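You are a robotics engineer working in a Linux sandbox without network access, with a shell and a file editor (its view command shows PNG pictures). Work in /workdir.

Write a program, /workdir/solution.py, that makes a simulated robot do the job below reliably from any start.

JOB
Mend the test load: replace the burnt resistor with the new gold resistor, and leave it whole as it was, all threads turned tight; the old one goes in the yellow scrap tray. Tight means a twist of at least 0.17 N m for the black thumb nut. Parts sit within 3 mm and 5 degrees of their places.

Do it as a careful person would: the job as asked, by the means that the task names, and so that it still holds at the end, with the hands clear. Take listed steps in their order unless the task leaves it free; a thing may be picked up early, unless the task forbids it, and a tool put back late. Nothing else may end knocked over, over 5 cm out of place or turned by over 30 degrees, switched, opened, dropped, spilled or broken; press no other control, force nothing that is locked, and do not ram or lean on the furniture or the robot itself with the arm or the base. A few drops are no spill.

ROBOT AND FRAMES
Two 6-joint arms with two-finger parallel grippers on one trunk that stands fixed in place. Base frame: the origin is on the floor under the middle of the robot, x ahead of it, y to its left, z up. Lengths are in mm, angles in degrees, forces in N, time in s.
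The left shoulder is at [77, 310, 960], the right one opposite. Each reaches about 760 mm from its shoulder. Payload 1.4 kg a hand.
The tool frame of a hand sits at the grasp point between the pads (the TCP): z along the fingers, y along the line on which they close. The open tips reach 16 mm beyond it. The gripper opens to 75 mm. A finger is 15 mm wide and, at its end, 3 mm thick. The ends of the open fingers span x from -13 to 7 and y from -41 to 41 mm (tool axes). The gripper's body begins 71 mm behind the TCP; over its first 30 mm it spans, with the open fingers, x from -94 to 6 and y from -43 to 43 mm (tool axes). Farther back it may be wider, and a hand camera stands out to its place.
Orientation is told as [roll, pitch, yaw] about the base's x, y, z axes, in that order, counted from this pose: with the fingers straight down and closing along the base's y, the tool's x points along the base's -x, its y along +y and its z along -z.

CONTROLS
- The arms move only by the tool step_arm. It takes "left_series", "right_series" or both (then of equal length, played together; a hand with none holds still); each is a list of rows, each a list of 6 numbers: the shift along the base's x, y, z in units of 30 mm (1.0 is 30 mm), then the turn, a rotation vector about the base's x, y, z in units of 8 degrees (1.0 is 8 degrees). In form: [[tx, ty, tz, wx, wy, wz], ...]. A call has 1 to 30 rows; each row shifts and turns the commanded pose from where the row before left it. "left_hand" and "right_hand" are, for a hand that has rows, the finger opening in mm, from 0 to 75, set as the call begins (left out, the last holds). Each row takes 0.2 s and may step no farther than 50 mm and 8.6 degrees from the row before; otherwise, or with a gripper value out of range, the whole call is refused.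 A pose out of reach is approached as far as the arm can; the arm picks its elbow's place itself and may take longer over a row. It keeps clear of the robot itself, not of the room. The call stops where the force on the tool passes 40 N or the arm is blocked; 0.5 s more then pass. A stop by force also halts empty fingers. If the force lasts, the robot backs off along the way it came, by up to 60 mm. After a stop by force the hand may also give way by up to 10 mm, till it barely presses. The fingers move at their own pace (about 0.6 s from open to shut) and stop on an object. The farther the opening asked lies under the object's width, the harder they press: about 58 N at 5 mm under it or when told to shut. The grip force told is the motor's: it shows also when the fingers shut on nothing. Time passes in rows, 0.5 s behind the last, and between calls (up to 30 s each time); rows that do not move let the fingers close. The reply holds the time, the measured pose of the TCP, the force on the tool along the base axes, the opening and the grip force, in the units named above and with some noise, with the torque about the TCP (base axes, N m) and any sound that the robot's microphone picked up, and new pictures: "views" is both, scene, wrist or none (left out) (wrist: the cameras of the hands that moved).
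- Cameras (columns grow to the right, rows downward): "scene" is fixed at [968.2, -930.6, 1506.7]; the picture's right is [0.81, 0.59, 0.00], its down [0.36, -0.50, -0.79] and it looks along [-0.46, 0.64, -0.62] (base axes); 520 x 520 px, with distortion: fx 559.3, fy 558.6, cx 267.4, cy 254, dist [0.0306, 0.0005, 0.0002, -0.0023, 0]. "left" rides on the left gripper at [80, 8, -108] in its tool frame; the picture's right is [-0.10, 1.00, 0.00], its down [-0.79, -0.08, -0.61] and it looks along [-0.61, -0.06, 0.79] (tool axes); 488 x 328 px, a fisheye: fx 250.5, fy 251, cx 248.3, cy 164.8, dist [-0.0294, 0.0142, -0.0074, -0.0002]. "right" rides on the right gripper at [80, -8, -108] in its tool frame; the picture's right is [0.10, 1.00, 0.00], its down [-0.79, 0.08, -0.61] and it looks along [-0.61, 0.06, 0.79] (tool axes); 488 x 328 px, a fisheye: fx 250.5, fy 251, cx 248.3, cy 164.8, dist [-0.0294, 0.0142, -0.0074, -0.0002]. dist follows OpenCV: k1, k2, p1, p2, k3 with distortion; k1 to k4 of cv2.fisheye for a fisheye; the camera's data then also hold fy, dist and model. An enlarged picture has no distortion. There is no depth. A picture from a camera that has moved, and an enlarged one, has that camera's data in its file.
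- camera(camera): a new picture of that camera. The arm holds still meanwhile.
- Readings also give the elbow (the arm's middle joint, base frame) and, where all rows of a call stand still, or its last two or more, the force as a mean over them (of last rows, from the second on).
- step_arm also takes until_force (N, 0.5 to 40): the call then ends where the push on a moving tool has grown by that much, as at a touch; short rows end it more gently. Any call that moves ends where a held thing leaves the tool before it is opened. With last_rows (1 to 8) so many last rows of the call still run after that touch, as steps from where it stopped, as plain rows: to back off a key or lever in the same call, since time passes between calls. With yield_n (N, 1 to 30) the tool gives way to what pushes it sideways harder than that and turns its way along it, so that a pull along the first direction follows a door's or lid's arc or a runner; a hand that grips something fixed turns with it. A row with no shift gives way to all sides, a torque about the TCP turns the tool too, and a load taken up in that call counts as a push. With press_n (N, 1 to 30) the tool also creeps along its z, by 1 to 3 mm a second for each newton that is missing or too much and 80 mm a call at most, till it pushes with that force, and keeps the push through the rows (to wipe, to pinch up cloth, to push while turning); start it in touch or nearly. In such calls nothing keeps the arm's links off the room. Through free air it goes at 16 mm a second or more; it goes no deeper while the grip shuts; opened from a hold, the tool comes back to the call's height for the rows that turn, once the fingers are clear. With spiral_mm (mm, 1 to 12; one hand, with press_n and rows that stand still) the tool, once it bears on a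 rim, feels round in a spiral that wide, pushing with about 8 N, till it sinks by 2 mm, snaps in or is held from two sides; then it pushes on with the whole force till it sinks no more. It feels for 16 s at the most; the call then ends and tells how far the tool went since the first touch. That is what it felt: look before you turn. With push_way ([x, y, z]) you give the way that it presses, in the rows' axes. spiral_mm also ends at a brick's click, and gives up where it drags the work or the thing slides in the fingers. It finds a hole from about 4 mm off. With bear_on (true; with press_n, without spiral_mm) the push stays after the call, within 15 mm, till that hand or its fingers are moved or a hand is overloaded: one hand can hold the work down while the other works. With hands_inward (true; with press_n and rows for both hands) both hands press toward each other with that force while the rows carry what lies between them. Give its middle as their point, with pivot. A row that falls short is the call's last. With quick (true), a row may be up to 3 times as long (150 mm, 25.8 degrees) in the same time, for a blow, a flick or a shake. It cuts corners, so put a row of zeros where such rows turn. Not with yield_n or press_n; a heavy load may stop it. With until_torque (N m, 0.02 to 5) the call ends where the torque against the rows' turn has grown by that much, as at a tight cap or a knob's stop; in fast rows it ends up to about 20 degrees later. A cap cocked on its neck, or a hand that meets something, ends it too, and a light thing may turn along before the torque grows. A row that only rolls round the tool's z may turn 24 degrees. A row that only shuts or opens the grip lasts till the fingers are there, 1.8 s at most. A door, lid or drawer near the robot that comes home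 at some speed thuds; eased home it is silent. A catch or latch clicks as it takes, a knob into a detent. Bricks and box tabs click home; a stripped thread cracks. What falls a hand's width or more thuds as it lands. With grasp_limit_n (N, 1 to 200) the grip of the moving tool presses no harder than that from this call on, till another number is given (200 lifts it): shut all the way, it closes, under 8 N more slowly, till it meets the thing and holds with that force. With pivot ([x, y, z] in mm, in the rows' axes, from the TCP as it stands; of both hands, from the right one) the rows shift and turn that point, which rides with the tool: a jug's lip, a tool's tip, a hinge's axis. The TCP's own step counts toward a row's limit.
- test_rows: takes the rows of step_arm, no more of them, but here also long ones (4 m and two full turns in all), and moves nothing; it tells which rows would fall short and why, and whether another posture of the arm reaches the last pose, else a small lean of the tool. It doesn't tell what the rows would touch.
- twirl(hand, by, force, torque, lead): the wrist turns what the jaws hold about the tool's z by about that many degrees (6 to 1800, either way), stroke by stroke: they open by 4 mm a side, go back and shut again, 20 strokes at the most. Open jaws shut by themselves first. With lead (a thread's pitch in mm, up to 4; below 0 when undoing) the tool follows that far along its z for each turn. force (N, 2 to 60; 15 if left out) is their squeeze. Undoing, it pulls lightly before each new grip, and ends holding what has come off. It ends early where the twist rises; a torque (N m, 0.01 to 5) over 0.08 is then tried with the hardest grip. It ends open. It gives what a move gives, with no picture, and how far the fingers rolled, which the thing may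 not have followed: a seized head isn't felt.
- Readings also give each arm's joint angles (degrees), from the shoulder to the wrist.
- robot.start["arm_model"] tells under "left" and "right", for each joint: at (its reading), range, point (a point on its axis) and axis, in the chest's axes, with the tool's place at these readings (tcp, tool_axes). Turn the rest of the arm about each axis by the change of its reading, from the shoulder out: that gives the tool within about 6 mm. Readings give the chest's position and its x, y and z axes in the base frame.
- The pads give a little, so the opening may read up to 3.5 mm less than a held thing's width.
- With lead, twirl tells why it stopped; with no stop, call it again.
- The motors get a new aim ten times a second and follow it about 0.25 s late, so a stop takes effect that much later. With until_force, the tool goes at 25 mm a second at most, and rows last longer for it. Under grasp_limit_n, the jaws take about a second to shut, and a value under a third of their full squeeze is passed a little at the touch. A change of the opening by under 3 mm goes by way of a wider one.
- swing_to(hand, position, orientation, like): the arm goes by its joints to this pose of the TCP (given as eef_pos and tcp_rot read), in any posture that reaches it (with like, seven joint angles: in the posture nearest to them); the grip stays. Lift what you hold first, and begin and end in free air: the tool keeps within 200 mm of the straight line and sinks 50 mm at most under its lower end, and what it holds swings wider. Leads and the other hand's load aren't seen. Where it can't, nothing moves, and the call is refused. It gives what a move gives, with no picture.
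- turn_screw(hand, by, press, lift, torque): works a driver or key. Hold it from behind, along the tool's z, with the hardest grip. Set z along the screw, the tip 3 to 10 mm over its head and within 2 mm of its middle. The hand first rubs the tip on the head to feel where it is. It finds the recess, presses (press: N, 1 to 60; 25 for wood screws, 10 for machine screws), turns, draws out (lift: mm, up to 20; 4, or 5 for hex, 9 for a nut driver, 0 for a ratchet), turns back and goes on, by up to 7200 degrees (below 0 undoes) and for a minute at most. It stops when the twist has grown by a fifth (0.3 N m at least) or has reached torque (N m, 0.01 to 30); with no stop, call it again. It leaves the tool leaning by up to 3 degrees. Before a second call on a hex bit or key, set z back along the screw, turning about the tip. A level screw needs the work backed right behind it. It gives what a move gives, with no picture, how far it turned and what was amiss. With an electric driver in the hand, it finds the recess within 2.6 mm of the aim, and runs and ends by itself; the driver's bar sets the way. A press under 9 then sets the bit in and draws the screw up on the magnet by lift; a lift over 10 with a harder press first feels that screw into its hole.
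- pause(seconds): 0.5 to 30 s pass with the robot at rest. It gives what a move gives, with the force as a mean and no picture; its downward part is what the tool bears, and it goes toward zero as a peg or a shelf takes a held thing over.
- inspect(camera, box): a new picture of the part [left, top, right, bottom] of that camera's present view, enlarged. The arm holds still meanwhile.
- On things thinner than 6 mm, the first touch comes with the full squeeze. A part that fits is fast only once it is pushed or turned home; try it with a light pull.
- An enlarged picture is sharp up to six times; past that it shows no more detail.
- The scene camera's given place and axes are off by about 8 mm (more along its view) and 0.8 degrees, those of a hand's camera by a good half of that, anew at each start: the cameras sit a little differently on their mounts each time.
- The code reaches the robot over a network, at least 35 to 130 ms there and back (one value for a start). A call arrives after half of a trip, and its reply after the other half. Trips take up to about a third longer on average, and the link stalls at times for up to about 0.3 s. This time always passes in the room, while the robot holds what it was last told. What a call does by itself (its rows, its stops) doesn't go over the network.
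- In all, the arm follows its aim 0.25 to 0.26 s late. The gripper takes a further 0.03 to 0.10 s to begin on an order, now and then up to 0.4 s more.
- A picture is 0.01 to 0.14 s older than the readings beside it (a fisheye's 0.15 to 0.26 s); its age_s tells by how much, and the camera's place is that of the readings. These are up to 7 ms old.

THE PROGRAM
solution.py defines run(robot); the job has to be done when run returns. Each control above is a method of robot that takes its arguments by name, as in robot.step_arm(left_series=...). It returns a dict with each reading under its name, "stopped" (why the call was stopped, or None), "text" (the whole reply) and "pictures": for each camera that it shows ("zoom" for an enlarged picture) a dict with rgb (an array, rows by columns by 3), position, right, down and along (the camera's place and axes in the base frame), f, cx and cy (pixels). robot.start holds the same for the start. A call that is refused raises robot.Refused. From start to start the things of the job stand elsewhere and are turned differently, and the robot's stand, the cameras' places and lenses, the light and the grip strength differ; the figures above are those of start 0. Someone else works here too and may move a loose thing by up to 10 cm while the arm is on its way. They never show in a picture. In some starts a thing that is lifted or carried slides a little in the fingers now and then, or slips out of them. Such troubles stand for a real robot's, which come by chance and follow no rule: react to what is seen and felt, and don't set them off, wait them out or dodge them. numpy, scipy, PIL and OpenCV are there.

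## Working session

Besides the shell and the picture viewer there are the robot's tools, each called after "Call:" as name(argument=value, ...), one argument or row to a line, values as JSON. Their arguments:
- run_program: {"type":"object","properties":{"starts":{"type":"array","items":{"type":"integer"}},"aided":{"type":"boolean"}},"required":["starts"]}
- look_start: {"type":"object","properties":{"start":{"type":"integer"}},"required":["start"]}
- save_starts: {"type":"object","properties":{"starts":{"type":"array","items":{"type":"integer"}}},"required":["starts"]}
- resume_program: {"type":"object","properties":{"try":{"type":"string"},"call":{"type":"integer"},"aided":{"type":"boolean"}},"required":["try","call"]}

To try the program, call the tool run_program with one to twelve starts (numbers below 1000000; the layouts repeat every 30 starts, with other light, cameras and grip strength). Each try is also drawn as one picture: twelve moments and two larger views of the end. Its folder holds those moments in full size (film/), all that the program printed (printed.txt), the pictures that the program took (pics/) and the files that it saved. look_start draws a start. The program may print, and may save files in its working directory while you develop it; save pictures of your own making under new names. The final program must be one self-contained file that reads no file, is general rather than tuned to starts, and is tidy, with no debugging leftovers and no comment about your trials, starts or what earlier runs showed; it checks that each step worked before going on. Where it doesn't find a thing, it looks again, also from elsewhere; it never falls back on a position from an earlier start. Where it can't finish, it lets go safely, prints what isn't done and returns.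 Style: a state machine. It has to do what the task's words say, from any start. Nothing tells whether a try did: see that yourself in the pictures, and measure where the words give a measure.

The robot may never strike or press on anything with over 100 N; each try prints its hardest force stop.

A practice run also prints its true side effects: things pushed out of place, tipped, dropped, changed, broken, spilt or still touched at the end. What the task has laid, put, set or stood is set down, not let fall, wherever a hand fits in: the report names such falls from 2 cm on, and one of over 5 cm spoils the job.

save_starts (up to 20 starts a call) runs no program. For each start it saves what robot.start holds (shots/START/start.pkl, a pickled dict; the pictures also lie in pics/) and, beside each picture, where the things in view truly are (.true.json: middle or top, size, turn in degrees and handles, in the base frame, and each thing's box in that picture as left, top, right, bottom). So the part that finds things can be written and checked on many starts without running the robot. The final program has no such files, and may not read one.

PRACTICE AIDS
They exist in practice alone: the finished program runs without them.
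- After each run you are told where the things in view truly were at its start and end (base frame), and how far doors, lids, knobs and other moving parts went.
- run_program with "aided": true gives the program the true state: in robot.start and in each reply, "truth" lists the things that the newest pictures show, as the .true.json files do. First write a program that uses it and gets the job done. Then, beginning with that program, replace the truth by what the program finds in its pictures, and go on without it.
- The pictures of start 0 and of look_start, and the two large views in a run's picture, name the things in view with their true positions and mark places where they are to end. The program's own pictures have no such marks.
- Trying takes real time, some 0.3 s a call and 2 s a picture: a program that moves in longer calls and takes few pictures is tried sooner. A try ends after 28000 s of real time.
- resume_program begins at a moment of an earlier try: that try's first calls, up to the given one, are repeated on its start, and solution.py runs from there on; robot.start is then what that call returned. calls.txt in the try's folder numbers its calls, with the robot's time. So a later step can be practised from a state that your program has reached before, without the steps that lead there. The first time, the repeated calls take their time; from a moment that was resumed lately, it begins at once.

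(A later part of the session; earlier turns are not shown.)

```bash
cd /workdir; cat src/g_bench.py
```

```text
# ------------------------------------------------------------------ the things on the bench

def is_red(r, g, b):
    return (r > 1.7 * g) & (r > 1.7 * b) & (r > 50)


def is_gold(r, g, b):
    return (r > 1.7 * b) & (g > 1.45 * b) & (g > .55 * r) & (r > 50)


def is_teal(r, g, b):
    return (g > 1.3 * r) & (b > 1.3 * r)


def is_dark(r, g, b):
    """Black or sooty brown."""
    return (r < 105) & ((g < 48) | (b < .82 * r) & (b > .42 * r) & (g > .6 * r))


def patches(mask):
    """The rows and columns of each connected patch of a mask, the largest first."""
    count, labels = cv2.connectedComponents(mask.astype(np.uint8))
    return [np.argwhere(labels == 1 + index) for index in np.argsort(-np.bincount(labels.ravel())[1:])[:30]]


def outline_of(points, shape):
    """Middle and size of the least rectangle round level points, and the heading that lays a shape along it."""
    middle, size, angle = cv2.minAreaRect(points[:, :2].astype(np.float32))
    extent = np.ptp(shape.corners, axis=0)
    return np.array(middle), np.sort(size), wrap(angle + 90 * ((size[0] > size[1]) != (extent[0] > extent[1])), 180)


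def misfit(shape, a, b):
    """How far, at most, a shape's corners lie apart in two poses: sideways and in height."""
    shifts = apply(a, shape.corners) - apply(b, shape.corners)
    return np.hypot(*shifts[:, :2].T).max(), np.abs(shifts[:, 2]).max()


def faces(view, place):
    """Whether the top of a thing in this pose faces the camera."""
    return unit(view.eye - place[:3, 3]) @ place[:3, 2] > .3


def print_on(view, place):
    """The print on a resistor's top: by what share each spot is lighter than those before and behind it."""
    grid = np.stack(np.meshgrid(np.arange(-22, 22.1, .5), np.arange(-5, 5.1, .5), [20.5]), -1)[:, :, 0]
    shade = cv2.GaussianBlur(np.abs(view.colours(apply(place, grid))[..., :2].sum(2)) + 1, (0, 0), 1.6)
    return shade / cv2.GaussianBlur(shade, (61, 1), 10) - 1 + 1e-6


def relief_on(view, place):
    """How much the shade varies from the hole to the rim of a nut's top. That is plain; the underside has a boss."""
    rings = np.array([np.c_[circle(0, 0, radius, 48), np.full(48, 15)] for radius in np.arange(5.2, 10.3, .25)])
    shade = cv2.GaussianBlur(view.colours(apply(place, rings))[..., :3].sum(2) + 15, (0, 0), 1)
    return np.median(np.ptp(shade, axis=0) / shade.mean(0))


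# yaw and roll: how the fingers lie to the part; tips: their height over its underside;
# shift: how far from its middle they take it; skew: by how much it turns as they shut on it
Grip = namedtuple("Grip", "yaw width opening tips cost shift skew roll", defaults=[0, 0, 0, 0])
# hold: the part's pose in the tool frame; place: in the work frame; retreat: the shift that takes the fingers off it
Way = namedtuple("Way", "cost grip hold place retreat", defaults=[None, None])
Goal = namedtuple("Goal", "cost pose")


class Part:
    """A loose thing.

    support: what a fit of it must have. aside: about where it is to be set down for a while.
    entry: how far it rises from its seat before it is free.
    """

    def __init__(self, name, shape, colour, support, grips=(), aside=None, entry=0.0, seat=None):
        self.name, self.shape, self.colour, self.support, self.grips = name, shape, colour, support, grips
        self.aside, self.entry, self.seat, self.seated = aside, entry, seat, seat is not None
        self.size = np.sort(np.ptp(shape.corners, axis=0)[:2])
        self.small = self.size[1] < 100
        self.middle = shape.solids[-1].corners.mean(0)
        self.outline = BLOCK if shape is RESISTOR else shape
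        self.place, self.hold, self.lost = seat, None, seat is None
        self.looks, self.tried_holds, self.tried_places = [], [], []
        self.rise = 0.0    # of a nut: how far up its thread the strokes have taken it

    @property
    def slack(self):
        """A hold that has been taken is never quite the one planned, and so has some slack."""
        return 0 if self.hold is None else 4

    def turned(self, place, roll, yaw=0.0):
        """A pose after a roll about the part's x axis and a turn about its own upright."""
        return place @ about(self.middle, [roll, 0, 0]) @ flat(0, 0, 0, yaw)

    def alike(self, place):
        """The poses in which the part has the same outline as in this one."""
        rolls = (0, 180) if self.shape is NUT else (0, 90, -90, 180) if self.small else (0,)
        return [self.turned(place, roll, yaw) for roll, yaw in product(rolls, (0, 180))]

    def tipping(self, place):
        """The rotation vector that lays the part, from this pose, on its nearest face."""
        axes = np.vstack([place[:3, :3].T, -place[:3, :3].T]) if self.small else [place[:3, 2]]
        if self.shape is NUT:
            axes = [axes[2], axes[5], unit(UP - place[2, 2] * place[:3, 2] + 1e-9 * place[:3, 0])]
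        up = max(axes, key=lambda axis: axis[2])
        return np.cross(up, UP) * np.degrees(1 / np.sinc(np.arccos(min(up[2], 1)) / np.pi))

    def levelled(self, place):
        return about(apply(place, self.middle), self.tipping(place)) @ place

    def bottom(self, place):
        return apply(place, self.shape.corners)[:, 2].min()

    def grip_frame(self, place, grip):
        """The frame of a grip: the fingers close along its y axis, and its z is upright or along an edge that nearly is."""
        frame = place @ pose(self.middle, rot([grip.roll, 0, 0])) @ flat(0, 0, 0, grip.yaw) @ pose([grip.shift, 0, 0])
        swivel = np.degrees(np.arctan2(frame[2, 0], frame[2, 2]))
        swivel -= wrap(swivel, 90) * (abs(wrap(swivel, 90)) < 20)
        return frame @ pose(rotation=rot([0, swivel, 0]) @ rot([0, 0, grip.skew]))

    def samples(self, low, high):
        """Points, relative to the part's middle, whose gaps to it lie in a range."""
        points = np.random.default_rng(0).uniform(self.shape.corners.min(0) - high, self.shape.corners.max(0) + high, (4000, 3))
        gaps = self.shape.gaps(points)
        return points[(gaps > low) & (gaps < high)][:150] - self.middle

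    def likely_poses(self, votes, corner, step):
        """The few poses that have the most votes of a grid within the part and the fewest round it, with their scores."""
        random, count = np.random.default_rng(0), 400
        body, shell = self.samples(-20, 0), self.samples(1.5, 5)

        def gathered(points, middles, turns):
            cells = (middles[:, None] + points @ turns.as_matrix().transpose(0, 2, 1) - corner) / step
            return map_coordinates(votes, cells.transpose(2, 0, 1), order=1, mode="nearest").mean(1)

        def score(*poses):
            return gathered(body, *poses) - gathered(shell, *poses) / 2

        chances = np.exp(10 * uniform_filter(votes, 4)).ravel()
        cells = np.unravel_index(random.choice(votes.size, count, p=chances / chances.sum()), votes.shape)
        middles, slant = corner + step * np.transpose(cells), 180 if self.small else 15
        turns = Rotation.from_euler("xyz", random.normal(0, [slant, slant, 180], (count, 3)), degrees=True)
        scores = score(middles, turns)
        for spread in np.geomspace(1, .04, 70):
            trial = (middles + random.normal(0, spread * self.size[0] / 4, (count, 3)),
                     Rotation.from_rotvec(random.normal(0, spread * 20 / self.size[1], (count, 3))) * turns)
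            gains = score(*trial) - scores
            better = gains > 0
            middles[better], turns[better], scores = trial[0][better], trial[1][better], scores + better * gains
        found = []
        for index in np.argsort(-scores)[:count // 2]:
            place = pose(middles[index], turns[index].as_matrix()) @ pose(-self.middle)
            inside = apply(place, body + self.middle)
            if all(self.shape.gaps(apply(inverse(other), inside)).max() > self.size[1] / 12 + 2 for _, other in found):
                found.append((scores[index], place))
            if len(found) == 4:
                break
        return found


MAP_STEP = 2.0
MAP = np.stack(np.meshgrid(np.arange(-200, 201, MAP_STEP), np.arange(-360, 601, MAP_STEP), indexing="ij"), -1)
OFF_BOARD = (np.abs(MAP - [-10, 0]) - [85, 235]).max(2)
LOOKOUTS = ((-30, 150), (-30, -100), (-90, 20), (0, 300), (70, 60), (50, -200), (-90, 250), (-90, -200), (0, 440))
VIEWPOINTS = ((-50, 12), (0, 30), (50, 12))    # the hand's turn and lean when it examines a spot
CLUE_LEVEL, TABLE_GREY = 28.0, 72
LEANS = (22, 15, 29, 8, 36, 40, 43, 46, 0, -12, -24, -34)
TIPS = [(roll, 0) for roll in (0, -16, 16, -28, 28, -36, 36)] + [(0, -28), (0, 28)]


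class Bench:
    """Knows where the things are, looks for them and plans the hand's way among them."""

    def __init__(self, arm):
        self.arm, self.case, self.balance = arm, case_shape(()), np.ones(3)
        self.sound, self.label = [flat(0, y, SOCKET_FLOOR) for y in SOCKET_YS], 0.0
        round_about = [Grip(90, 24, 44, 3.5), Grip(90, 24, 33, 6, 20), Grip(0, 15, 28, 6, 20, roll=90)]
        round_about += [Grip(0, 15, 36, 6, 50, 0, skew, 90) for skew in (-25, 25)]
        by_handle = [Grip(yaw, 56, 72, 7.5) for yaw in (0, 180)] + [Grip(yaw, 13, 32, 7.5, 20) for yaw in (-90, 90)]
        by_fins = [Grip(yaw, 36, 54, 3.5) for yaw in (-90, 90)]
        by_fins += [Grip(yaw, 36, 48, 8, 20, shift) for yaw, shift in product((-90, 90), (0, -30, 30))]
        by_sides = [Grip(0, 18, 32, 10.5)]
        by_sides += [Grip(0, 18, 28, *cramped, shift) for cramped, shift in product(((9, 15), (13, 30)), (0, -16, 16))]
        by_sides += [Grip(0, 18, 42, 10.5, 2 * abs(skew), 0, skew) for skew in (-30, -20, 20, 30)]
        by_body = [grip._replace(yaw=yaw, roll=roll) for grip, yaw, roll in product(by_sides, (0, 180), (0, 90))]
        by_body += [Grip(yaw, 56, *size) for yaw, size in product((-90, 90), ((72, 4), (72, 9), (65, 8, 15), (65, 12, 35)))]
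        self.nuts = [Part(f"{name} thumb nut", NUT, is_dark, .4, round_about, (0, 100), STUD_TOP - NUT_SEAT,
                          flat(0, side * STUD_Y, NUT_SEAT)) for name, side in (("left", 1), ("right", -1))]
        self.cover = Part("cover", COVER, is_red, .6, by_handle, (0, 415), STUD_TOP - COVER_SEAT, flat(0, 0, COVER_SEAT))
        self.sink = Part("heat sink", SINK, is_dark, .25, by_fins, (0, 280), STUD_TOP - SINK_SEAT, flat(0, 0, SINK_SEAT))
        self.burnt = Part("burnt resistor", BURNT, is_dark, .3, by_body, (-20, 190), SOCKET_RIM - SOCKET_FLOOR)
        self.spare = Part("new resistor", RESISTOR, is_gold, .45, by_body, (-20, 190), SOCKET_RIM - SOCKET_FLOOR)
        self.tray = Part("scrap tray", TRAY_OUTLINE, is_gold, .5)
        self.parts = [*self.nuts, self.cover, self.sink, self.burnt, self.spare, self.tray]

    def where(self, part):
        return part.place if part.hold is None else self.arm.tool @ part.hold

    def others(self, part=None):
        """The shapes and poses of the case and of all known things but this one."""
        return [(self.case, np.eye(4))] + [(TRAY if other is self.tray else other.shape, self.where(other))
                                           for other in self.parts if other is not part and other.place is not None]

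    def gaps(self, points, part):
        """How far points are from the table and from all things but one part."""
        things = [(BOARD, np.eye(4)), (BRACKETS, np.eye(4)), *self.others(part)]
        return np.min([points[:, 2], *(shape.gaps(apply(inverse(place), points)) for shape, place in things)], 0)

    # ---- seeing

    def fit_case(self, search):
        """A view of the cover, or of the case while that is open, its fit, and its pose in the work frame."""
        if self.cover.seated:
            shape, place, others = COVER, self.cover.seat, self.others(self.cover)
        else:
            shape, place, others = self.case, np.eye(4), self.others()[1:]
        for reach in (search, search + 12):
            view = self.arm.look_at(apply(place, shape.corners), reach + 4)
            fit = view.fit(shape, place, [6, 6, 6, 2, 2, 2], others, reach, reach / 4, 1.5 + reach / 8)
            if fit.support > .6 and fit.count > 70:
                return view, fit, place
        raise Setback("the case does not show where it should be")

    def sight_case(self, search=4.0):
        """Corrects the calibration by a look at the case. Returns the view."""
        view, fit, place = self.fit_case(search)
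        self.arm.calibration.learn(view, fit, place)
        return view

    def height_over_case(self):
        """The height of the fingers in the case's own frame, even if that is off the board."""
        view, fit, place = self.fit_case(6)
        return apply(place @ inverse(fit.pose) @ view.tool, GRIP_POINT)[2]

    def sight_stud(self, nut):
        """Sets a nut's seat by its stud, which has play in the cover's hole."""
        view = self.sight_case(8)
        fit = view.fit(STUD, nut.seat, [2, 2, .05, .05, .05, .05], [(nut.shape, self.where(nut))], 2.5)
        if fit.support > .4:
            nut.seat = flat(*fit.pose[:2, 3], NUT_SEAT)

    def agreed(self, part, views, guess, search, prior):
        """The pose on which a part's fits to some pictures agree, and each picture with the shift of its own fit from that.

        One picture tells little of depth and slant. prior: how far guess may be off, in its three shifts and three turns.
        """
        centred, (depth, slant) = guess @ pose(part.middle), (8, 7) if part.small else (3, 2)
        fits = [view.fit(part.outline, guess, [search, search, 8, 12, 12, 12], self.others(part), search,
                         0 if part.shape is NUT else search, 2.5) for view in views]
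        changes = np.array([difference(centred, fit.pose @ pose(part.middle)) for fit in fits])
        rays = [unit(centred[:3, 3] - view.eye) for view in views]
        trust = np.array([inverse(np.kron(np.diag([1, slant ** 2]), np.eye(3))
                                  + np.kron(np.diag([depth ** 2, 4 - slant ** 2]), np.outer(ray, ray))) for ray in rays])
        weights = supports = np.array([fit.support for fit in fits])
        for _ in range(6):
            step = np.linalg.solve(np.einsum("n,nij->ij", weights, trust) + np.diag(1 / np.square(prior)),
                                   np.einsum("n,nij,nj->i", weights, trust, changes))
            weights = supports / (1 + (np.einsum("ni,nij,nj->n", changes - step, trust, changes - step) / 25) ** 2)
        fit = Fit(moved(centred, step) @ pose(-part.middle), np.sort(weights)[-2:].mean(), sum(fit.count for fit in fits), None)
        return fit, [(view, each.pose) for view, each, weight in zip(views, fits, weights) if weight > .6 * part.support]

    def right_way_round(self, part, place, earlier):
        """Of the poses with one outline, the one that the part's looks speak for; else the nearest to an earlier one."""

        def merit(choice):
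            turn = inverse(place) @ choice
            shown = [(view, own @ turn) for view, own in part.looks]
            if part is self.spare:
                return np.mean([self.likeness(*look) for look in shown if faces(*look)] or [.4])
< truncated lines 268-382 >
...hape[:3])

    def examine(self, part, spot):
        """Looks at a spot from three sides, and notes the part's pose if it is there. Returns a view then."""
        arm, centre, reach, views = self.arm, np.r_[spot, CLUE_LEVEL], part.size[1] / 2 + 35, []
        for turn, lean in VIEWPOINTS:
            self.travel(arm.facing(centre, turn, lean), 75)
            if is_in_case(centre, 50):
                with suppress(Setback):
                    self.sight_case(8)
            views.append(arm.look_at(centre[None], reach))
        return views[-1] if self.make_out(part, views, spot, reach) else None

    def make_out(self, part, views, spot, reach):
        corner, step = np.r_[spot - reach, -6], 3 if part.small else 4
        grid = np.stack(np.meshgrid(*map(np.arange, corner, np.r_[spot + reach, 100], [step] * 3), indexing="ij"), -1)
        guesses = [guess for guess in part.likely_poses(self.votes(part, views, grid), corner, step) if guess[0] > .25]
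        for score, place in guesses[:1]:
            guesses.append((score, part.levelled(place)))
            if part.seat is not None and length((place - part.seat)[:3, 3]) < 30:
                guesses.append((score, part.seat))
        results = [(score, *self.agreed(part, views, place, 4, [10, 10, 10, 20, 20, 20])) for score, place in guesses]
        for _, fit, looks in sorted(results, key=lambda result: -result[0] - result[1].support):
            if self.convinces(part, fit):
                self.take(part, views[-1], fit.pose, looks)
                return True
        return False

    def find(self, part, first=LOOKOUTS[0]):
        """Looks for a part afresh: where it last was or else at a first spot, and then all over the bench."""
        first, tried = np.array(first if part.place is None else part.place[:2, 3]), []
        part.lost, part.seated = True, False
        for lookout in [first, *sorted(LOOKOUTS, key=lambda spot: length(spot - first))]:
            self.look_down_on(lookout)
            spots = sorted(self.clues(part, self.overview()), key=lambda spot: length(spot - first))[:3]
            for spot in spots + [first] * (lookout is first and part.place is not None):
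                if all(length(spot - other) > 25 for other in tried):
                    tried.append(spot)
                    if view := self.examine(part, spot):
                        return self.judge_seat(part, view)
        raise Setback(f"the {part.name} is not to be found")

    def locate(self, part):
        """Makes sure where a part lies, and whether it is in its seat."""
        if not part.lost:
            self.look_down_on(part.place[:2, 3], part.place[2, 3] + 90)
            with suppress(Setback):
                if is_in_case(part.place[:3, 3]):
                    view = self.sight_case(8)
                    if part is self.burnt and part.seated and self.is_sooty(view, part.seat):
                        return
                return self.judge_seat(part, self.see(part, 8))
        self.find(part)

    def is_sooty(self, view, place):
        """Whether the top of a resistor at this place is much darker than those of the sound ones."""
        top = np.stack(np.meshgrid(np.linspace(-24, 24, 13), np.linspace(-6, 6, 5), [20]), -1)[:, :, 0]
        shades = [np.median(view.colours(apply(flat(0, y, SOCKET_FLOOR), top))[..., 1]) for y in SOCKET_YS]
        return np.median(view.colours(apply(place, top))[..., 1]) < .45 * max(shades)

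    def judge_seat(self, part, view):
        """Notes whether a part just seen is in its seat; for a nut, whether it is on its stud and how high."""
        if part.seat is None:
            return
        middle = part.shape.corners.mean(0)
        ray, target = apply(part.place, middle) - view.eye, apply(part.seat, middle)
        if part.shape is NUT:
            offset = view.eye + ray * ((target - view.eye)[:2] @ ray[:2]) / (ray[:2] @ ray[:2]) - target
            part.seated = length(offset[:2]) < 3.5 and -3.5 < offset[2] < THREAD_LENGTH + 4.5
            place = raised(part.seat, offset[2])
        else:
            depth = np.clip(length(target - view.eye) - length(ray), -8, 2.5)
            sideways, upward = min(misfit(part.shape, pose(depth * unit(ray)) @ part.place, part.seat @ flat(0, 0, 0, turn))
                                   for turn in (0, 180))
            part.seated, place = sideways < 2.5 and upward < 2, part.seat
        if part.seated:
            part.place = place

    def read_sockets(self):
        """Tells the burnt resistor from the sound ones by the ends that show beside the heat sink."""
        view = self.sight_case(8)
        end = np.stack(np.meshgrid(np.linspace(-26, -21, 4), np.linspace(-5, 5, 5), [SINK_SEAT]), -1)[:, :, 0]
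        golds = [np.mean(view.colours(end + [0, y, 0]) @ GOLD) for y in SOCKET_YS]
        sound = [y for y, gold in zip(SOCKET_YS, golds) if gold > .5 * max(golds)]
        if len(sound) != len(SOCKET_YS) - 1:
            raise Setback("the burnt resistor is not to be told from the others")
        self.case, self.sound = case_shape(sound), [flat(0, y, SOCKET_FLOOR) for y in sound]
        self.burnt.seat = self.burnt.place = self.spare.seat = flat(0, SOCKET_YS[np.argmin(golds)], SOCKET_FLOOR)
        self.burnt.seated, self.burnt.lost = True, False

    def read_label(self):
        """Notes how the labels of the sound resistors read."""
        view = self.sight_case(8)
        self.label = unit(sum(print_on(view, place) for place in self.sound))

    # ---- planning

    def free_ground(self, view, part):
        """For the board's top and for the table, where a part may reach: bare ground, and a little over the board's edge."""
        back = inverse(part.place)
        own = part.shape.hides(apply(back, view.eye), apply(back, map_at(4.0).reshape(-1, 3)), 10).reshape(OFF_BOARD.shape)
        own &= part.hold is None
        colours, seen = self.ground(view, BOARD_TOP)
        teal = cv2.morphologyEx(is_teal(*colours).astype(np.uint8), cv2.MORPH_CLOSE, np.ones((5, 5))) > 0
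        board = seen & np.where(OFF_BOARD < -6, teal | own, OFF_BOARD < 14)
        colours, seen = self.ground(view, 0.0)
        shades = np.log(np.stack([cv2.GaussianBlur(colour, (0, 0), 1) for colour in np.maximum(colours, 0)]) + 20)
        plain = (np.max([np.hypot(*np.gradient(shade)) for shade in shades], 0) < .07) & (np.ptp(shades, axis=0) < .25)
        table = seen & (plain | own) & (OFF_BOARD > 0) & (np.abs(MAP[..., 0] + 10) < 105) & (MAP[..., 1] > 0)
        return {BOARD_TOP: cv2.erode(board.astype(np.uint8), np.ones((5, 5))) > 0,
                0.0: cv2.erode(table.astype(np.uint8), np.ones((13, 13))) > 0}

    def attitudes(self, part, yaw):
        """The ways, each with its cost, in which a part may be set down with this heading.

        A small part is to come nearer to the way it goes in. It may be let go on an edge, so that it tips over onto
        a face. If that is a side, its top best faces away from the case, where the hand can roll it on.
        """
        if not part.small:
            return [Goal(0, flat(0, 0, 0, yaw))]
        goals = []
        for face, (roll, pitch) in product((0, 90, -90, 180), TIPS):
            tip = abs(roll + pitch)
            if tip <= (32 if part.shape is not NUT else 16 if abs(face) == 90 else 36):
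                place = part.turned(pose(rotation=rot([0, 0, yaw]) @ rot([0, pitch, 0])), face + roll)
                turned = abs(wrap(yaw - 180 * (face == 90))) * (part is self.spare or abs(face) == 90)
                goals.append(Goal(abs(face) + tip ** 2 / 50 + (turned / 10 + 20 * (turned > 60)) / (3 if tip else 1),
                                  pose(-np.r_[apply(place, part.middle)[:2], part.bottom(place)]) @ place))
        return goals

    def parking(self, part):
        """Free places where a part can be set down; not soon again as it has lain before to no avail."""
        self.look_down_on((-45, min(part.aside[1] - 75, 240)), 190, square=True)
        free, goals = self.free_ground(self.overview(), part), []
        open_ground = (np.abs(MAP) > BRACKETS.corners.max(0)[:2]).any(2).astype(np.uint8)
        for other in self.parts:
            if other is not part and other.place is not None and not other.seated:
                cv2.fillConvexPoly(open_ground, footprint(apply(other.place, other.shape.corners)[:, :2] - MAP[0, 0]), 0)
        to_be_turned = part is self.spare or tilt(part.place) > 45
        room = cv2.distanceTransform(open_ground, cv2.DIST_L2, 5) * MAP_STEP - 22 * to_be_turned
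        for yaw, (level, bare) in product(range(0, 360, 20 if part.small else 90), free.items()):
            outline = footprint(apply(flat(0, 0, 0, yaw), part.shape.corners)[:, :2] + 55 * MAP_STEP)
            gaps = cv2.erode(room * bare, cv2.fillConvexPoly(np.zeros((111, 111), np.uint8), outline, 1), borderValue=0)
            fits = (gaps > 8) & ((OFF_BOARD < -18) | (level == 0))
            spots, attitudes = MAP[fits], self.attitudes(part, yaw)
            costs = np.hypot(*(spots - part.aside).T) / 10 + np.maximum(25 - gaps[fits], 0) / 2
            for _ in range(5):
                if len(spots):
                    spot = spots[np.argmin(costs)]
                    goals += [Goal(costs.min() + cost, pose([*spot, level]) @ place) for cost, place in attitudes]
                    apart = np.hypot(*(spots - spot).T) > 32
                    spots, costs = spots[apart], costs[apart]
        return [Goal(cost + 30 * any(length(difference(place, tried)) < 50 for tried in part.tried_places), place)
                for cost, place in goals]

    def tray_places(self):
        """Where the burnt resistor can be laid in the tray: flat, or tipped so that the arm reaches farther."""
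        tray, goals = self.tray.place, []
        axis = rot([0, 0, self.arm.bearing(tray[:3, 3]) - heading(tray)])[:, 1]
        for x, y, yaw, tip in product((0, -18, 18), (0, -18, 18), range(0, 360, 15), (0, 10, 20)):
            place = pose([x, y, 0], rot(-tip * axis)) @ flat(0, 0, 0, yaw)
            corners = apply(place, BURNT.corners)
            if (np.abs(corners[:, :2]) < [50, 35]).all():
                goals.append(Goal(np.hypot(x, y) / 5 + tip, tray @ raised(place, TRAY_FLOOR - corners[:, 2].min())))
        return goals

    def is_in_tray(self, place):
        return (np.abs(apply(inverse(self.tray.place) @ place, self.burnt.middle) - [0, 0, 14]) < [50, 35, 14]).all()

    def clearance(self, tool, width, part=None, carried=None, lift=0.0):
        """The least gap between the hand, with what it carries, and all things but one part; the fingers count as lifted."""
        points = np.vstack([apply(raised(tool, lift), finger_probes(round(width))), apply(tool, WRIST.probes(12))])
        if carried is not None:
            points = np.vstack([points, apply(tool @ carried.hold, carried.shape.probes())])
        return self.gaps(points[points[:, 2] < max(100, points[:, 2].min() + 1)], part).min()

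    def strain(self, tool, slack=0.0):
        """How awkward a pose is for the hand, or several are; infinite if the wrist is not to bend so far."""
        yaw, lean, roll = hand_angles(tool)
        turn = np.abs(wrap(yaw - self.arm.bearing(tool[..., :3, 3])))
        possible = (lean > min(LEANS) - 2 - slack) & (lean < max(LEANS) + 2 + slack) & (np.abs(roll) < 30) & (turn < 135)
        return np.where(possible, (turn / 40) ** 2 + np.abs(lean - LEANS[0]) / 4 + 15 * (lean < 0) + np.abs(roll) / 3, np.inf)

    def allows(self, tool, grip, part, gap=2.5):
        """Whether the hand can come down to a pose with its fingers open, and keep a gap from other things."""
        slack = part.slack
        return (self.strain(tool, slack) < np.inf
                and all(self.arm.margin(raised(tool, height)) > -slack - height / 15 for height in (0, 45))
                and self.clearance(tool, grip.opening, part, lift=gap + .5 + slack) > gap)

    def ways_to_hold(self, part, leans=LEANS):
        """The holds that the hand can take on a part where it lies."""
        ways, places = [], [part.place]
        if part.shape is NUT:
            level = np.degrees(np.arctan2(-part.place[2, 0], part.place[2, 1]))
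            places = [part.turned(part.place, 0, level + spin) for spin in range(0, 360, 30)]
        for place, grip in product(places, part.grips):
            frame = part.grip_frame(place, grip)
            heights = apply(inverse(frame) @ place, part.shape.corners)[:, 2]
            tips = max(grip.tips - part.middle[2], heights.min() + 3.5)
            for tool in (frame @ hand_above(tips, 0, lean) for lean in leans):
                if self.allows(tool, grip, part, .5):
                    hold = inverse(tool) @ place
                    cramp = sum(cost for gap, cost in ((2.5, 50), (7, 6)) if not self.allows(tool, grip, part, gap))
                    failures = sum(length(difference(tool, tried)) < 9 for tried in part.tried_holds)
                    ways.append(Way(grip.cost + self.strain(tool) + cramp + 15 * failures, grip, hold, place,
                                    (heights.max() - tips + 6) * frame[:3, 2]))
        return ways

    def choose(self, part, ways, goals):
        """The easiest way to hold and the goal pose that go together; None for both if there are none."""
        if ways and goals:
            extra, poses = map(np.array, zip(*goals))
            costs = np.array([way.cost + extra + self.strain(poses @ inverse(way.hold), part.slack) for way in ways])
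            for way, goal in zip(*np.unravel_index(np.argsort(costs, None)[:6000], costs.shape)):
                if self.allows(poses[goal] @ inverse(ways[way].hold), ways[way].grip, part):
                    return ways[way], poses[goal]
        return None, None

    def travel(self, target, opening=None):
        """Moves to a pose, as low over the things in between as is safe."""
        arm = self.arm
        carried = next((part for part in self.parts if part.hold is not None), None)
        heights = [apply(tool, GRIP_POINT)[2] for tool in (arm.tool, target)]
        for level in np.arange(min(heights), 130, 12).tolist() + [130]:
            corners = [arm.above(tool, level - height) for tool, height in zip((arm.tool, target), heights)]
            if all(self.clearance(tool, max(arm.width, opening or 0), carried, carried) > 12
                   for tool in arm.path(*corners, 15, 15)):
                break
        arm.go(*corners, target, opening=opening)


def is_in_case(point, border=0.0):
    return (np.abs(point[:2]) - border < [50, 92]).all()


def map_at(level):
    return np.dstack([MAP, np.full(MAP.shape[:2], level)])


def footprint(points):
    """The outline of points, in cells of the map."""
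    return cv2.convexHull(np.round(points[:, ::-1] / MAP_STEP).astype(np.int32))


@cache
def finger_probes(width):
    return Shape(finger_solids(width)).probes(4)
```

```bash
cd /workdir; sed -n 262,385p src/g_bench.py
```

```text
        def merit(choice):
            turn = inverse(place) @ choice
            shown = [(view, own @ turn) for view, own in part.looks]
            if part is self.spare:
                return np.mean([self.likeness(*look) for look in shown if faces(*look)] or [.4])
            if part.shape is NUT:
                return sum(side * np.tanh(2 - 10 * relief_on(view, own)) for view, top in shown
                           for side, own in ((1, top), (-1, part.turned(top, 180))) if faces(view, own))
            return 0.0

        part.looks = [(view, min(part.alike(own), key=lambda each: length(difference(each, place)))) for view, own in part.looks]
        return max(part.alike(place),
                   key=lambda choice: merit(choice) + choice[2, 2] / 10 - length(difference(earlier, choice)[3:]) / 5000)

    def likeness(self, view, place):
        """How much the top of this pose looks like a label, and like the known one."""
        prints = [print_on(view, place @ pose([x, y, 0])) for x, y in product((0, -1.5, 1.5), (0, -1, 1))]
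        contrast = np.median(np.abs(prints[0]))
        return contrast + (contrast > .075) * (1 + max((unit(each) * self.label).sum() for each in prints) / 2)

    def see(self, part, search=5.0):
        """Measures a part's pose near the one that it is thought to have, unless it is out of sight. Returns the view."""
        guess = self.where(part)
        level = part.hold is None and length(part.tipping(guess)) < .1
        in_seat = part.seat is not None and length((guess - part.seat)[:3, 3]) < part.entry + 2
        for reach, slant in ((search, .7 if level else 3), (search + 10, 12)):
            view = self.arm.look_at(apply(guess, part.shape.corners), reach + 6)
            if len(view.visible_edges(part.outline, guess, self.others(part))) < 25:
                return view
            if part.small and part.hold is None and not in_seat:
                fit, looks = self.agreed(part, [view], guess, reach, [reach, reach, 1, 2, 2, 20])
            else:
                fit, looks = view.fit(part.shape, guess, [reach, reach, 2 + slant / 2, slant, slant, max(reach, slant)],
                                      self.others(part), reach, 0 if part.shape is NUT else reach), []
            if self.convinces(part, fit):
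                self.take(part, view, fit.pose, looks)
                return view
        raise Setback(f"the {part.name} does not show where it should be")

    def convinces(self, part, fit):
        """Whether a fit is good, and not one of another thing that looks alike."""
        middle = apply(fit.pose, part.middle)
        return fit.support > part.support and fit.count > 20 and all(
            shape.gaps(apply(inverse(place), [middle]))[0] > 0
            for shape, place in self.look_alikes(part) if shape is not TRAY_OUTLINE)

    def take(self, part, view, place, looks):
        """Notes a part's fitted pose. One that lies nearly level is taken to lie level, a small one on its ground."""
        middle = apply(place, part.middle)
        if looks:
            part.looks = [(seen, own) for seen, own in part.looks[-8:]
                          if np.hypot(*(apply(own, part.middle) - middle)[:2]) < 6] + looks
            place = self.right_way_round(part, place, place if part.place is None else part.place)
        if part.hold is not None:
            part.hold, part.looks = inverse(view.tool) @ place, []
        elif length(part.tipping(place)) < (5 if part.small else 2):
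            place, ray = part.levelled(place), middle - view.eye
            over = part.bottom(place) - BOARD_TOP * (BOARD.gaps(np.array([[*middle[:2], 4]]))[0] < 0)
            if part.small and abs(over) < 4.5 and not is_in_case(middle):
                place = pose(-over * ray / ray[2]) @ place
        part.place, part.lost = place, False

    def look_down_on(self, point, height=160.0, square=False):
        """Brings the camera over a point: facing away from the arm's foot, or square to the work frame."""
        point = np.r_[point[:2], height]
        yaw = 0.0 if square else self.arm.bearing(point)
        spot = point - 55 * rot([0, 0, yaw])[:, 0]
        empty = all(part.hold is None for part in self.parts)
        self.travel(self.arm.over(spot, yaw - self.arm.bearing(spot)), 0 if empty and square else None)

    def colours(self, view, grid):
        """Red, green and blue at a grid of points, balanced."""
        return np.moveaxis(view.colours(grid)[..., :3] * self.balance, -1, 0)

    def ground(self, view, level):
        """The bench as seen from straight above: its colours at a level, and where that level shows."""
        grid = map_at(level)
        return self.colours(view, grid), view.sees(grid.reshape(-1, 3)).reshape(grid.shape[:2])

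    def overview(self):
        """The camera's whole picture. The grey of the table in it sets the balance of the colours."""
        view = self.arm.look()
        colours, seen = self.ground(view, 0.0)
        table = seen & (OFF_BOARD > 10) & (np.abs(MAP[..., 0]) < 135)
        if table.sum() > 500:
            self.balance = self.balance * TABLE_GREY / np.maximum(np.median(colours[:, table], 1), 1)
        return view

    def look_alikes(self, part):
        """The shapes and poses of known things whose colour a part may be taken for."""
        things = [(other.shape, self.where(other)) for other in self.parts
                  if other is not part and not other.lost and other.colour is part.colour
                  and not (other is self.sink and self.cover.seated)]
        if part.colour is is_gold:
            things += [(RESISTOR, place) for place in self.sound]
        return things + [(COVER_HANDLE, self.cover.place)] * (part.colour is is_dark)

    def shows(self, part, view, grid):
        """Where on a grid of points a picture has the part's colour, and where nothing else accounts for that."""
        coloured = part.colour(*self.colours(view, grid))
        unexplained = coloured.copy()
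        unexplained[coloured] = view.sees(view.on_plane(view.project(grid[coloured]), 0.0), self.look_alikes(part))
        return coloured, unexplained

    def clues(self, part, view):
        """The spots where a picture shows enough of the part's colour."""
        mask = (self.shows(part, view, map_at(CLUE_LEVEL))[1] & (np.abs(MAP[..., 0]) < 150)).astype(np.uint8)
        if part.shape is not NUT:
            mask = cv2.morphologyEx(mask, cv2.MORPH_CLOSE, None)
        return [MAP[tuple(patch.T)].mean(0) for patch in patches(cv2.morphologyEx(mask, cv2.MORPH_OPEN, None))
                if len(patch) * MAP_STEP ** 2 > .2 * part.size.prod()]

    def votes(self, part, views, grid):
        """For each point of a grid, from -1 to 1, how far the pictures speak for the part being there."""
        points, others = grid.reshape(-1, 3), self.others(part)
        votes = np.zeros(len(points))
        for view in views:
            coloured, unexplained = self.shows(part, view, grid)
            votes += (unexplained + (coloured - 1.0)).ravel() * view.sees(points, others) / len(views)
        return np.where(self.gaps(points, part) < -1, -1, votes).reshape(grid.shape[:3])

    def examine(self, part, spot):
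        """Looks at a spot from three sides, and notes the part's pose if it is there. Returns a view then."""
```

```bash
cd /workdir; cat src/i_job.py
```

```text
# ------------------------------------------------------------------ the job

Step = namedtuple("Step", "words state part", defaults=[None])

CASE_LOOKOUTS = ((330, 130), (330, -20), (420, 60), (260, 250), (260, -100))    # in the base frame
NUDGES = ((0, 0), (1.5, 0), (-1.5, 0), (0, 1), (0, -1), (3, 0), (-3, 0))    # along and across the camera's view
LIGHT_GRIP, FIRM_GRIP, HARD_GRIP = 14, 40, 60
TIGHT = 0.17
TRIES = 10


class Job:
    """The state machine. Each state is a method that returns the next; each step of the agenda names its first."""

    def __init__(self, robot):
        self.robot, self.arm = robot, Arm(robot, "left")
        self.bench = bench = Bench(self.arm)
        self.agenda = [Step("move the right hand out of the way", self.make_room),
                       Step("find the case", self.find_case),
                       Step("calibrate hand and camera", self.calibrate),
                       Step("find the scrap tray", self.find_tray),
                       Step("find the new resistor and lay it face up", self.lay_face_up, bench.spare),
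                       *(Step(f"take off the {part.name}", self.take_out, part) for part in (*bench.nuts, bench.cover)),
                       Step("find the burnt resistor", self.find_burnt),
                       Step("take out the heat sink", self.take_out, bench.sink),
                       Step("read the labels", self.read_labels),
                       Step("put the burnt resistor in the scrap tray", self.scrap, bench.burnt),
                       *(Step(f"fit the {part.name}", self.put_in, part)
                         for part in (bench.spare, bench.sink, bench.cover, *bench.nuts)),
                       Step("take the hand clear", self.withdraw)]
        self.tries = 0
        self.goals = self.goal = self.way = self.swing = None

    @property
    def part(self):
        return self.agenda[0].part

    @property
    def poised(self):
        """The tool pose from which the fingers come down on the part."""
        return pose(self.way.retreat) @ self.part.place @ inverse(self.way.hold)

    def nudged(self, place):
        """A pose, and then others a little beside it."""
        turn = rot([0, 0, hand_angles(self.arm.tool)[0]])
        return [pose(turn @ [*nudge, 0]) @ place for nudge in NUDGES]

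    def run(self):
        state = self.begin
        while state:
            try:
                state = state()
            except (Setback, self.robot.Refused) as setback:
                print(f"Could not {self.agenda[0].words}: {setback}")
                self.tries += 1
                state = self.recover if self.tries <= TRIES else self.give_up

    def begin(self):
        """Starts the present step, or starts it anew."""
        self.tries += 1 / 4
        return self.agenda[0].state if self.tries <= TRIES else self.give_up

    def finish(self):
        del self.agenda[0]
        self.tries, self.goal = 0, None
        return self.begin if self.agenda else None

    # ---- getting ready

    def make_room(self):
        right = Arm(self.robot, "right")
        if right.point[1] > -200:
            right.go(pose([230, -300, right.tool[2, 3]], FINGERS_DOWN))
        return self.finish

    def find_case(self):
        """Finds the red cover and sets the work frame by it."""
        arm, calibration = self.arm, self.arm.calibration
        height = apply(self.arm.chain.tool, GRIP_POINT)[2]
        spots = [np.array([x, y, height]) for x, y in CASE_LOOKOUTS]
        for _ in range(2 * len(spots)):
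            if not spots:
                break
            spot = spots.pop(0)
            arm.go(arm.over(spot, -arm.bearing(spot)), opening=0)
            view = arm.look()
            red = is_red(*cv2.GaussianBlur(view.image, (0, 0), .8).transpose(2, 0, 1)[:3])
            for patch in patches(cv2.morphologyEx(red.astype(np.uint8), cv2.MORPH_CLOSE, None))[:1]:
                middle, size, yaw = outline_of(view.on_plane(patch[:, ::-1], view.eye[2] - 300), COVER)
                scale = np.ptp(COVER.corners[:, 1]) / max(size[1], 1)
                guess = flat(*(view.eye + (np.r_[middle, view.eye[2] - 300] - view.eye) * scale), yaw)
                fit = view.fit(COVER, guess, [20, 20, 30, 6, 6, 6], reach=12)
                fit = view.fit(COVER, fit.pose, [20, 20, 30, 6, 6, 6], search=10, reach=3)
                if fit.support > .75 and fit.count > 220:
                    calibration.origin = inverse(flat(*(fit.pose[:3, 3] - COVER_SEAT * UP), heading(fit.pose)))
                    calibration.learn(calibration.place(view), fit._replace(pose=calibration.origin @ fit.pose),
                                      self.bench.cover.seat)
                    return self.finish
                if len(patch) > 400 and .5 < scale < 2 and length(guess[:2, 3] - [70, 0] - spot[:2]) > 60:
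                    spots.insert(0, np.r_[guess[:2, 3] - [70, 0], height])
        raise Setback("no red cover is to be seen")

    def calibrate(self):
        """Looks at the case from several sides, and at the fingertips against the bare board."""
        arm, calibration = self.arm, self.arm.calibration
        for point, turn in (((-20, 40, 170), 15), ((-10, 60, 135), -45), ((-30, -20, 135), 40)):
            arm.go(arm.over(np.array(point, float), turn), opening=60)
            self.bench.sight_case(16)
        tips = fingertip_shape(60)
        for point in ((-50, 160, 70), (-50, 200, 70), (-10, 150, 70), (-10, 200, 70)):
            arm.go(raised(arm.tool, max(120 - arm.point[2], 0)), *(raised(arm.over(np.array(point, float)), h) for h in (50, 0)))
            view = arm.look_at(apply(arm.tool, tips.corners), 20)
            view.camera, view.tool, view.hand = calibration.nominal_mount, np.eye(4), Shape([])
            fit = best(view.fit(tips, pose(depth * unit(GRIP_POINT - view.eye)), [8, 8, 8, .4, .4, .4], search=14)
                       for depth in range(-18, 19, 6))
            if fit.support > .7:
                calibration.camera_shift = GRIP_POINT - apply(fit.pose, GRIP_POINT)
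                calibration.update()
                arm.go(raised(arm.tool, 60), arm.over(np.array([-40.0, 40, 135])))
                self.bench.sight_case(12)
                return self.finish
        raise Setback("the fingertips do not show clearly")

    def find_tray(self):
        self.bench.find(self.bench.tray, (-20, -130))
        return self.finish

    def find_burnt(self):
        self.bench.look_down_on((-10, 0), 130, square=True)
        self.bench.read_sockets()
        return self.finish

    def read_labels(self):
        self.bench.look_down_on((10, 0), 110, square=True)
        self.bench.read_label()
        return self.finish

    # ---- what is to be done with a part

    def lay_face_up(self):
        """Rolls the resistor over if it lies on a side. That takes room, and so comes before all other parts."""
        part, bench = self.part, self.bench
        bench.locate(part)
        return self.finish if tilt(part.place) < 45 else self.plan_parking

    def take_out(self):
        part, bench = self.part, self.bench
        bench.locate(part)
        if self.goal is not None and length((part.place - self.goal)[:3, 3]) < 30 and tilt(part.place) < 10:
            return self.finish
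        return self.unscrew if part.shape is NUT and part.seated else self.plan_parking

    def scrap(self):
        part, bench = self.part, self.bench
        bench.locate(part)
        if not part.seated:
            bench.locate(bench.tray)
            if bench.is_in_tray(part.place):
                return self.finish
        self.goals = bench.tray_places()
        self.way, _ = bench.choose(part, bench.ways_to_hold(part), self.goals)
        return self.approach if self.way else self.plan_parking

    def put_in(self):
        part, bench = self.part, self.bench
        bench.locate(part)
        turns = range(0, 360, 15) if part.shape is NUT else [0]
        self.goals = [Goal(0, part.seat @ flat(0, 0, 0, turn)) for turn in turns]
        if part.seated and (part is not bench.spare or self.arm.snapped):
            return self.run_down if part.shape is NUT else self.finish
        if part.small and tilt(part.place) > 20:
            return self.plan_parking
        leans = [Swing(bench, part).lean] if part.shape is NUT else [lean for lean in LEANS if lean > 0]
        ways = [way for way in bench.ways_to_hold(part, leans) if way.grip.opening == part.grips[0].opening and way.cost < 50]
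        self.way, _ = bench.choose(part, ways, self.goals)
        return self.approach if self.way else self.plan_parking

    # ---- picking and placing

    def plan_parking(self):
        part, bench = self.part, self.bench
        self.goals = bench.parking(part)
        self.way, _ = bench.choose(part, bench.ways_to_hold(part), self.goals)
        if not self.way:
            raise Setback(f"there is no way to take hold of the {part.name}")
        return self.approach

    def approach(self):
        """Brings the open fingers over the part, and looks whether it still lies as planned."""
        part, bench = self.part, self.bench
        planned = part.place = self.way.place
        part.tried_holds.append(planned @ inverse(self.way.hold))
        for near in (False, True):
            if near:
                self.arm.go(raised(self.poised, 6), step=12)
                self.arm.settle(self.poised, 3)
            else:
                bench.travel(raised(self.poised, 50 - length(self.way.retreat)), self.way.grip.opening)
            if part.seated:
                bench.sight_case()
            else:
                bench.see(part, 8)
            if max(misfit(part.shape, planned, part.place)) > 10:
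                return self.begin
        return self.press_home if part is bench.spare and part.seated else self.grasp

    def grasp(self):
        part, arm = self.part, self.arm
        arm.settle(self.poised)
        if not arm.feel(-length(self.way.retreat), 7, 3, unit(self.way.retreat)):
            raise Setback("the fingers met something")
        arm.shut(FIRM_GRIP)
        part.hold = inverse(arm.tool) @ about(arm.point, self.way.grip.skew * UP) @ part.place
        self.check_hold()
        return self.lift

    def lift(self):
        """Draws the part straight up, without forcing it."""
        part, arm = self.part, self.arm
        height, snapped = part.entry * part.seated + 8, part.seated and part.shape in (RESISTOR, BURNT)
        if not (self.comes_free(height, 12) if snapped else arm.feel(height, 4, 7)):
            raise Setback(f"the {part.name} does not come up")
        part.seated = False
        arm.go(raised(arm.tool, 12), step=6)
        return self.carry

    def comes_free(self, height, give):
        """Draws the held part up, and looks whether it has left the case behind."""
        before = self.bench.height_over_case()
        self.arm.feel(height, 3, give)
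        return self.bench.height_over_case() - before > 2.2

    def check_hold(self):
        if abs(self.arm.width - self.way.grip.width) > 4:
            raise Setback(f"the fingers do not hold the {self.part.name}")

    def carry(self):
        part, bench = self.part, self.bench
        self.check_hold()
        if part is bench.burnt:
            bench.locate(bench.tray)
            self.goals = bench.tray_places()
        else:
            with suppress(Setback):
                bench.see(part)
        ways = [self.way._replace(hold=part.hold)]
        _, self.goal = bench.choose(part, ways, self.goals)
        if self.goal is None:
            _, self.goal = bench.choose(part, ways, bench.parking(part))
        if self.goal is None:
            raise Setback(f"there is no place to put the {part.name}")
        to_seat = part.seat is not None and length((self.goal - part.seat)[:3, 3]) < 1
        if to_seat and part.shape is NUT:
            return self.start_thread
        bench.travel(raised(self.goal, part.entry + 20 if to_seat else 30) @ inverse(part.hold))
        self.check_hold()
        return self.insert if to_seat else self.set_down

    def set_down(self):
        """Lowers the part till it rests."""
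        part, bench, arm = self.part, self.bench, self.arm
        if bench.is_in_tray(self.goal):
            before = bench.tray.place
            bench.see(bench.tray, 8)
            self.goal = bench.tray.place @ inverse(before) @ self.goal
        else:
            with suppress(Setback):
                bench.see(part)
        tool = self.goal @ inverse(part.hold)
        arm.go(raised(tool, 25), step=8)
        if not arm.feel(tool[2, 3] + 7 - arm.tool[2, 3], 9, 4.5):
            raise Setback("something lies in the way")
        if arm.feel(-21, 2.5, 2.5):
            raise Setback("there is no ground under the part")
        return self.let_go

    def align(self, target):
        """Brings the held part to a pose over the case, looking at both."""
        part, bench = self.part, self.bench
        for attempt in range(7):
            self.check_hold()
            bench.sight_case()
            bench.see(part)
            if part.shape is NUT:
                target = pose(target[:3, 3], rot([0, 0, heading(part.place)]))
            sideways, upward = misfit(part.shape, part.place, target)
            if attempt and sideways < .65 + .15 * attempt and upward < 2.5:
                return
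            self.arm.settle(raised(target, 2 * (upward > 8)) @ inverse(part.hold), .55)
        raise Setback(f"the {part.name} does not come into line")

    def insert(self):
        """Lowers the part into its seat; where it catches, tries a little to the side."""
        part, arm = self.part, self.arm
        snaps = part is self.bench.spare
        for attempt, target in enumerate(self.nudged(raised(self.goal, part.entry + 4))):
            self.align(target)
            above = arm.tool
            arm.feel(-part.entry - 20, 2.5, 3)
            gap = self.bench.where(part)[2, 3] - self.goal[2, 3]
            if (arm.snapped or gap < 1.2 + attempt / 4) if snaps else gap < 2.8:
                part.seated = snaps
                return self.let_go
            arm.relax()
            arm.feel(above[2, 3] - arm.tool[2, 3], 4, 7)
        raise Setback(f"the {part.name} does not go in")

    def let_go(self):
        """Opens the fingers. A resistor in its socket is let go under the push, as easing that may pull it out."""
        part, arm = self.part, self.arm
        if not part.seated:
            arm.relax()
        held = self.bench.where(part)
        lying = raised(part.levelled(held), part.bottom(held) - part.bottom(part.levelled(held)))
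        part.place, part.hold, part.looks = part.seat if part.seated else lying, None, []
        part.tried_places.append(lying)
        arm.open(self.way.grip.opening)
        arm.go(raised(arm.tool, 30), step=10)
        return self.begin

    def press_home(self):
        """Presses on the resistor with shut fingers till its socket snaps; if it doesn't, the resistor is set in anew."""
        arm, above = self.arm, self.poised
        arm.shut(FIRM_GRIP)
        arm.settle(above)
        arm.feel(-22, 2, 9)
        arm.go(above, step=4)
        if arm.snapped:
            return self.begin
        arm.open(self.way.grip.opening)
        return self.grasp

    # ---- the nuts

    def unscrew(self):
        """Turns the nut, stroke by stroke, till it lifts off."""
        nut, swing = self.part, Swing(self.bench, self.part)
        self.goals, ends = self.bench.parking(nut), (swing.low, swing.high)
        swing.measure(*ends, nut.rise + 6, swing.grip.opening)
        if nut.rise:
            nut.rise = swing.rise_seen()
        self.arm.go(swing.at(swing.low, nut.rise), step=4)
        needed = swing.strokes(THREAD_LENGTH - nut.rise + .15)
        for count in range(needed + swing.strokes(2)):
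            swing.stroke(*ends, LIGHT_GRIP if count else HARD_GRIP)
            if count >= needed and self.takes_off(swing):
                return self.carry
            swing.back(*ends, count % 4 == 0)
        raise Setback("the nut does not come off")

    def takes_off(self, swing):
        """Tries the nut with a light pull, and keeps it if it leaves the stud."""
        nut, arm = self.part, self.arm
        start, hold = arm.tool, inverse(arm.tool) @ flat(*self.bench.where(nut)[:3, 3], heading(arm.tool) + 90)
        arm.shut(FIRM_GRIP)
        if not self.comes_free(8, 4):
            arm.go(start, step=3)
            return False
        self.way, nut.hold, nut.seated, nut.rise = Way(0, swing.grip, hold), hold, False, THREAD_LENGTH
        arm.go(raised(arm.tool, 6), step=6)
        return True

    def start_thread(self):
        """Sets the nut on its stud, gives it a first turn and tries whether it holds."""
        nut, arm, bench = self.part, self.arm, self.bench
        swing = Swing(bench, nut, [round(hand_angles(inverse(nut.hold))[1])])
        if swing.span < LEAST_SWING:
            self.goals = bench.parking(nut)
            return self.carry
        top = THREAD_LENGTH + 6
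        bench.travel(swing.at(swing.high, top + 14))
        bench.sight_stud(nut)
        swing.measure(swing.high, swing.low, top + 5)
        for target in self.nudged(raised(nut.seat, top)):
            self.align(target)
            swing.sight(swing.high)
            swing.hand = inverse(flat(*(nut.seat[:3, 3] + top * UP), swing.high)) @ raised(arm.tool, top + NUT_SEAT - nut.place[2, 3])
            arm.feel(-top, 1.5, 2)
            nut.rise = THREAD_LENGTH - swing.advance
            arm.play(swing.arc(swing.high, swing.low, (THREAD_LENGTH - 2, nut.rise - 2), 8))
            arm.relax()
            if not self.takes_off(swing):
                return self.let_go
            arm.go(swing.at(swing.low, top + 5), swing.at(swing.high, top + 5))
        raise Setback("the thread does not take")

    def run_down(self):
        """Turns the nut down in long strokes, to just short of its seat."""
        nut, arm = self.part, self.arm
        self.swing = swing = Swing(self.bench, nut)
        ends = swing.high, swing.low
        swing.measure(*ends, nut.rise + 6, swing.grip.opening)
        arm.go(swing.at(swing.high, nut.rise), step=4)
        for count in range(swing.strokes(nut.rise - .1)):
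            swing.stroke(*ends, LIGHT_GRIP)
            swing.back(*ends, count % 4 == 0)
        rise = swing.rise_seen()
        if rise < 3.5:
            return self.tighten
        nut.rise = rise - 2
        arm.go(swing.at(swing.high, rise), step=4)
        if self.takes_off(swing):
            return self.carry
        raise Setback("the nut does not go down")

    def tighten(self):
        """Turns the nut on in small steps till the twist, less the joints' friction, is twice well over what is asked."""
        arm, swing = self.arm, self.swing
        self.part.rise, friction, tight = 0.0, [], 0
        for _ in range(swing.strokes(3.5)):
            yaw, twist = swing.high - 6, 0.0
            arm.play([swing.at(swing.high, 0), swing.at(yaw, 0)])
            friction.append(max(swing.twist(), .05))
            arm.shut(HARD_GRIP)
            while yaw > swing.low:
                yaw = max(yaw - (5 if twist > TIGHT / 2 or yaw > swing.high - 12 else 12), swing.low)
                arm.play([swing.at(yaw, 0)])
                twist = swing.twist() - np.mean(friction)
                tight = tight + 1 if twist > 1.6 * TIGHT else 0
                if tight == 2:
                    arm.relax()
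                    arm.open(swing.grip.opening)
                    arm.go(raised(arm.tool, 40), step=10)
                    return self.finish
            swing.back(swing.high, swing.low, True)
        raise Setback("the nut does not get tight")

    # ---- ends and setbacks

    def withdraw(self):
        self.bench.look_down_on((-20, 0), 190)
        print("The test load is mended.")
        return self.finish

    def recover(self):
        """Goes on with a part that is still held and free; else lets go, backs off and starts the step anew."""
        part, arm = self.part, self.arm
        arm.relax()
        if part and part.hold is not None:
            on_stud = part.shape is NUT and length((self.bench.where(part) - part.seat)[:3, 3]) < part.entry + 1
            if abs(arm.width - self.way.grip.width) <= 4 and not on_stud and arm.feel(part.entry + 8, 4, 7):
                part.seated = False
                return self.carry
            arm.relax()
            part.place, part.hold = self.bench.where(part), None
        if part and not part.seated:
            part.lost = True
        if arm.squeeze > 3:
            arm.open(min(arm.width + 14, 75))
        arm.go(arm.above(arm.tool, min(130 - arm.point[2], 50)), step=10)
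        return self.begin

    def give_up(self):
        """Sets down what is held, takes the hand clear and tells what is left undone."""
        part, arm = self.part, self.arm
        if part and part.hold is not None:
            with suppress(Setback, self.robot.Refused):
                _, goal = self.bench.choose(part, [self.way._replace(hold=part.hold)], self.bench.parking(part))
                if goal is not None:
                    self.bench.travel(raised(goal, 15) @ inverse(part.hold))
            with suppress(Setback, self.robot.Refused):
                arm.feel(-arm.point[2], 3, 3)
        for move in (arm.relax, lambda: arm.open(min(arm.width + 14, 75)), lambda: arm.go(arm.above(arm.tool, 60), step=10)):
            with suppress(Setback, self.robot.Refused):
                move()
        print("Not done: " + "; ".join(step.words for step in self.agenda))


def run(robot):
    Job(robot).run()
```

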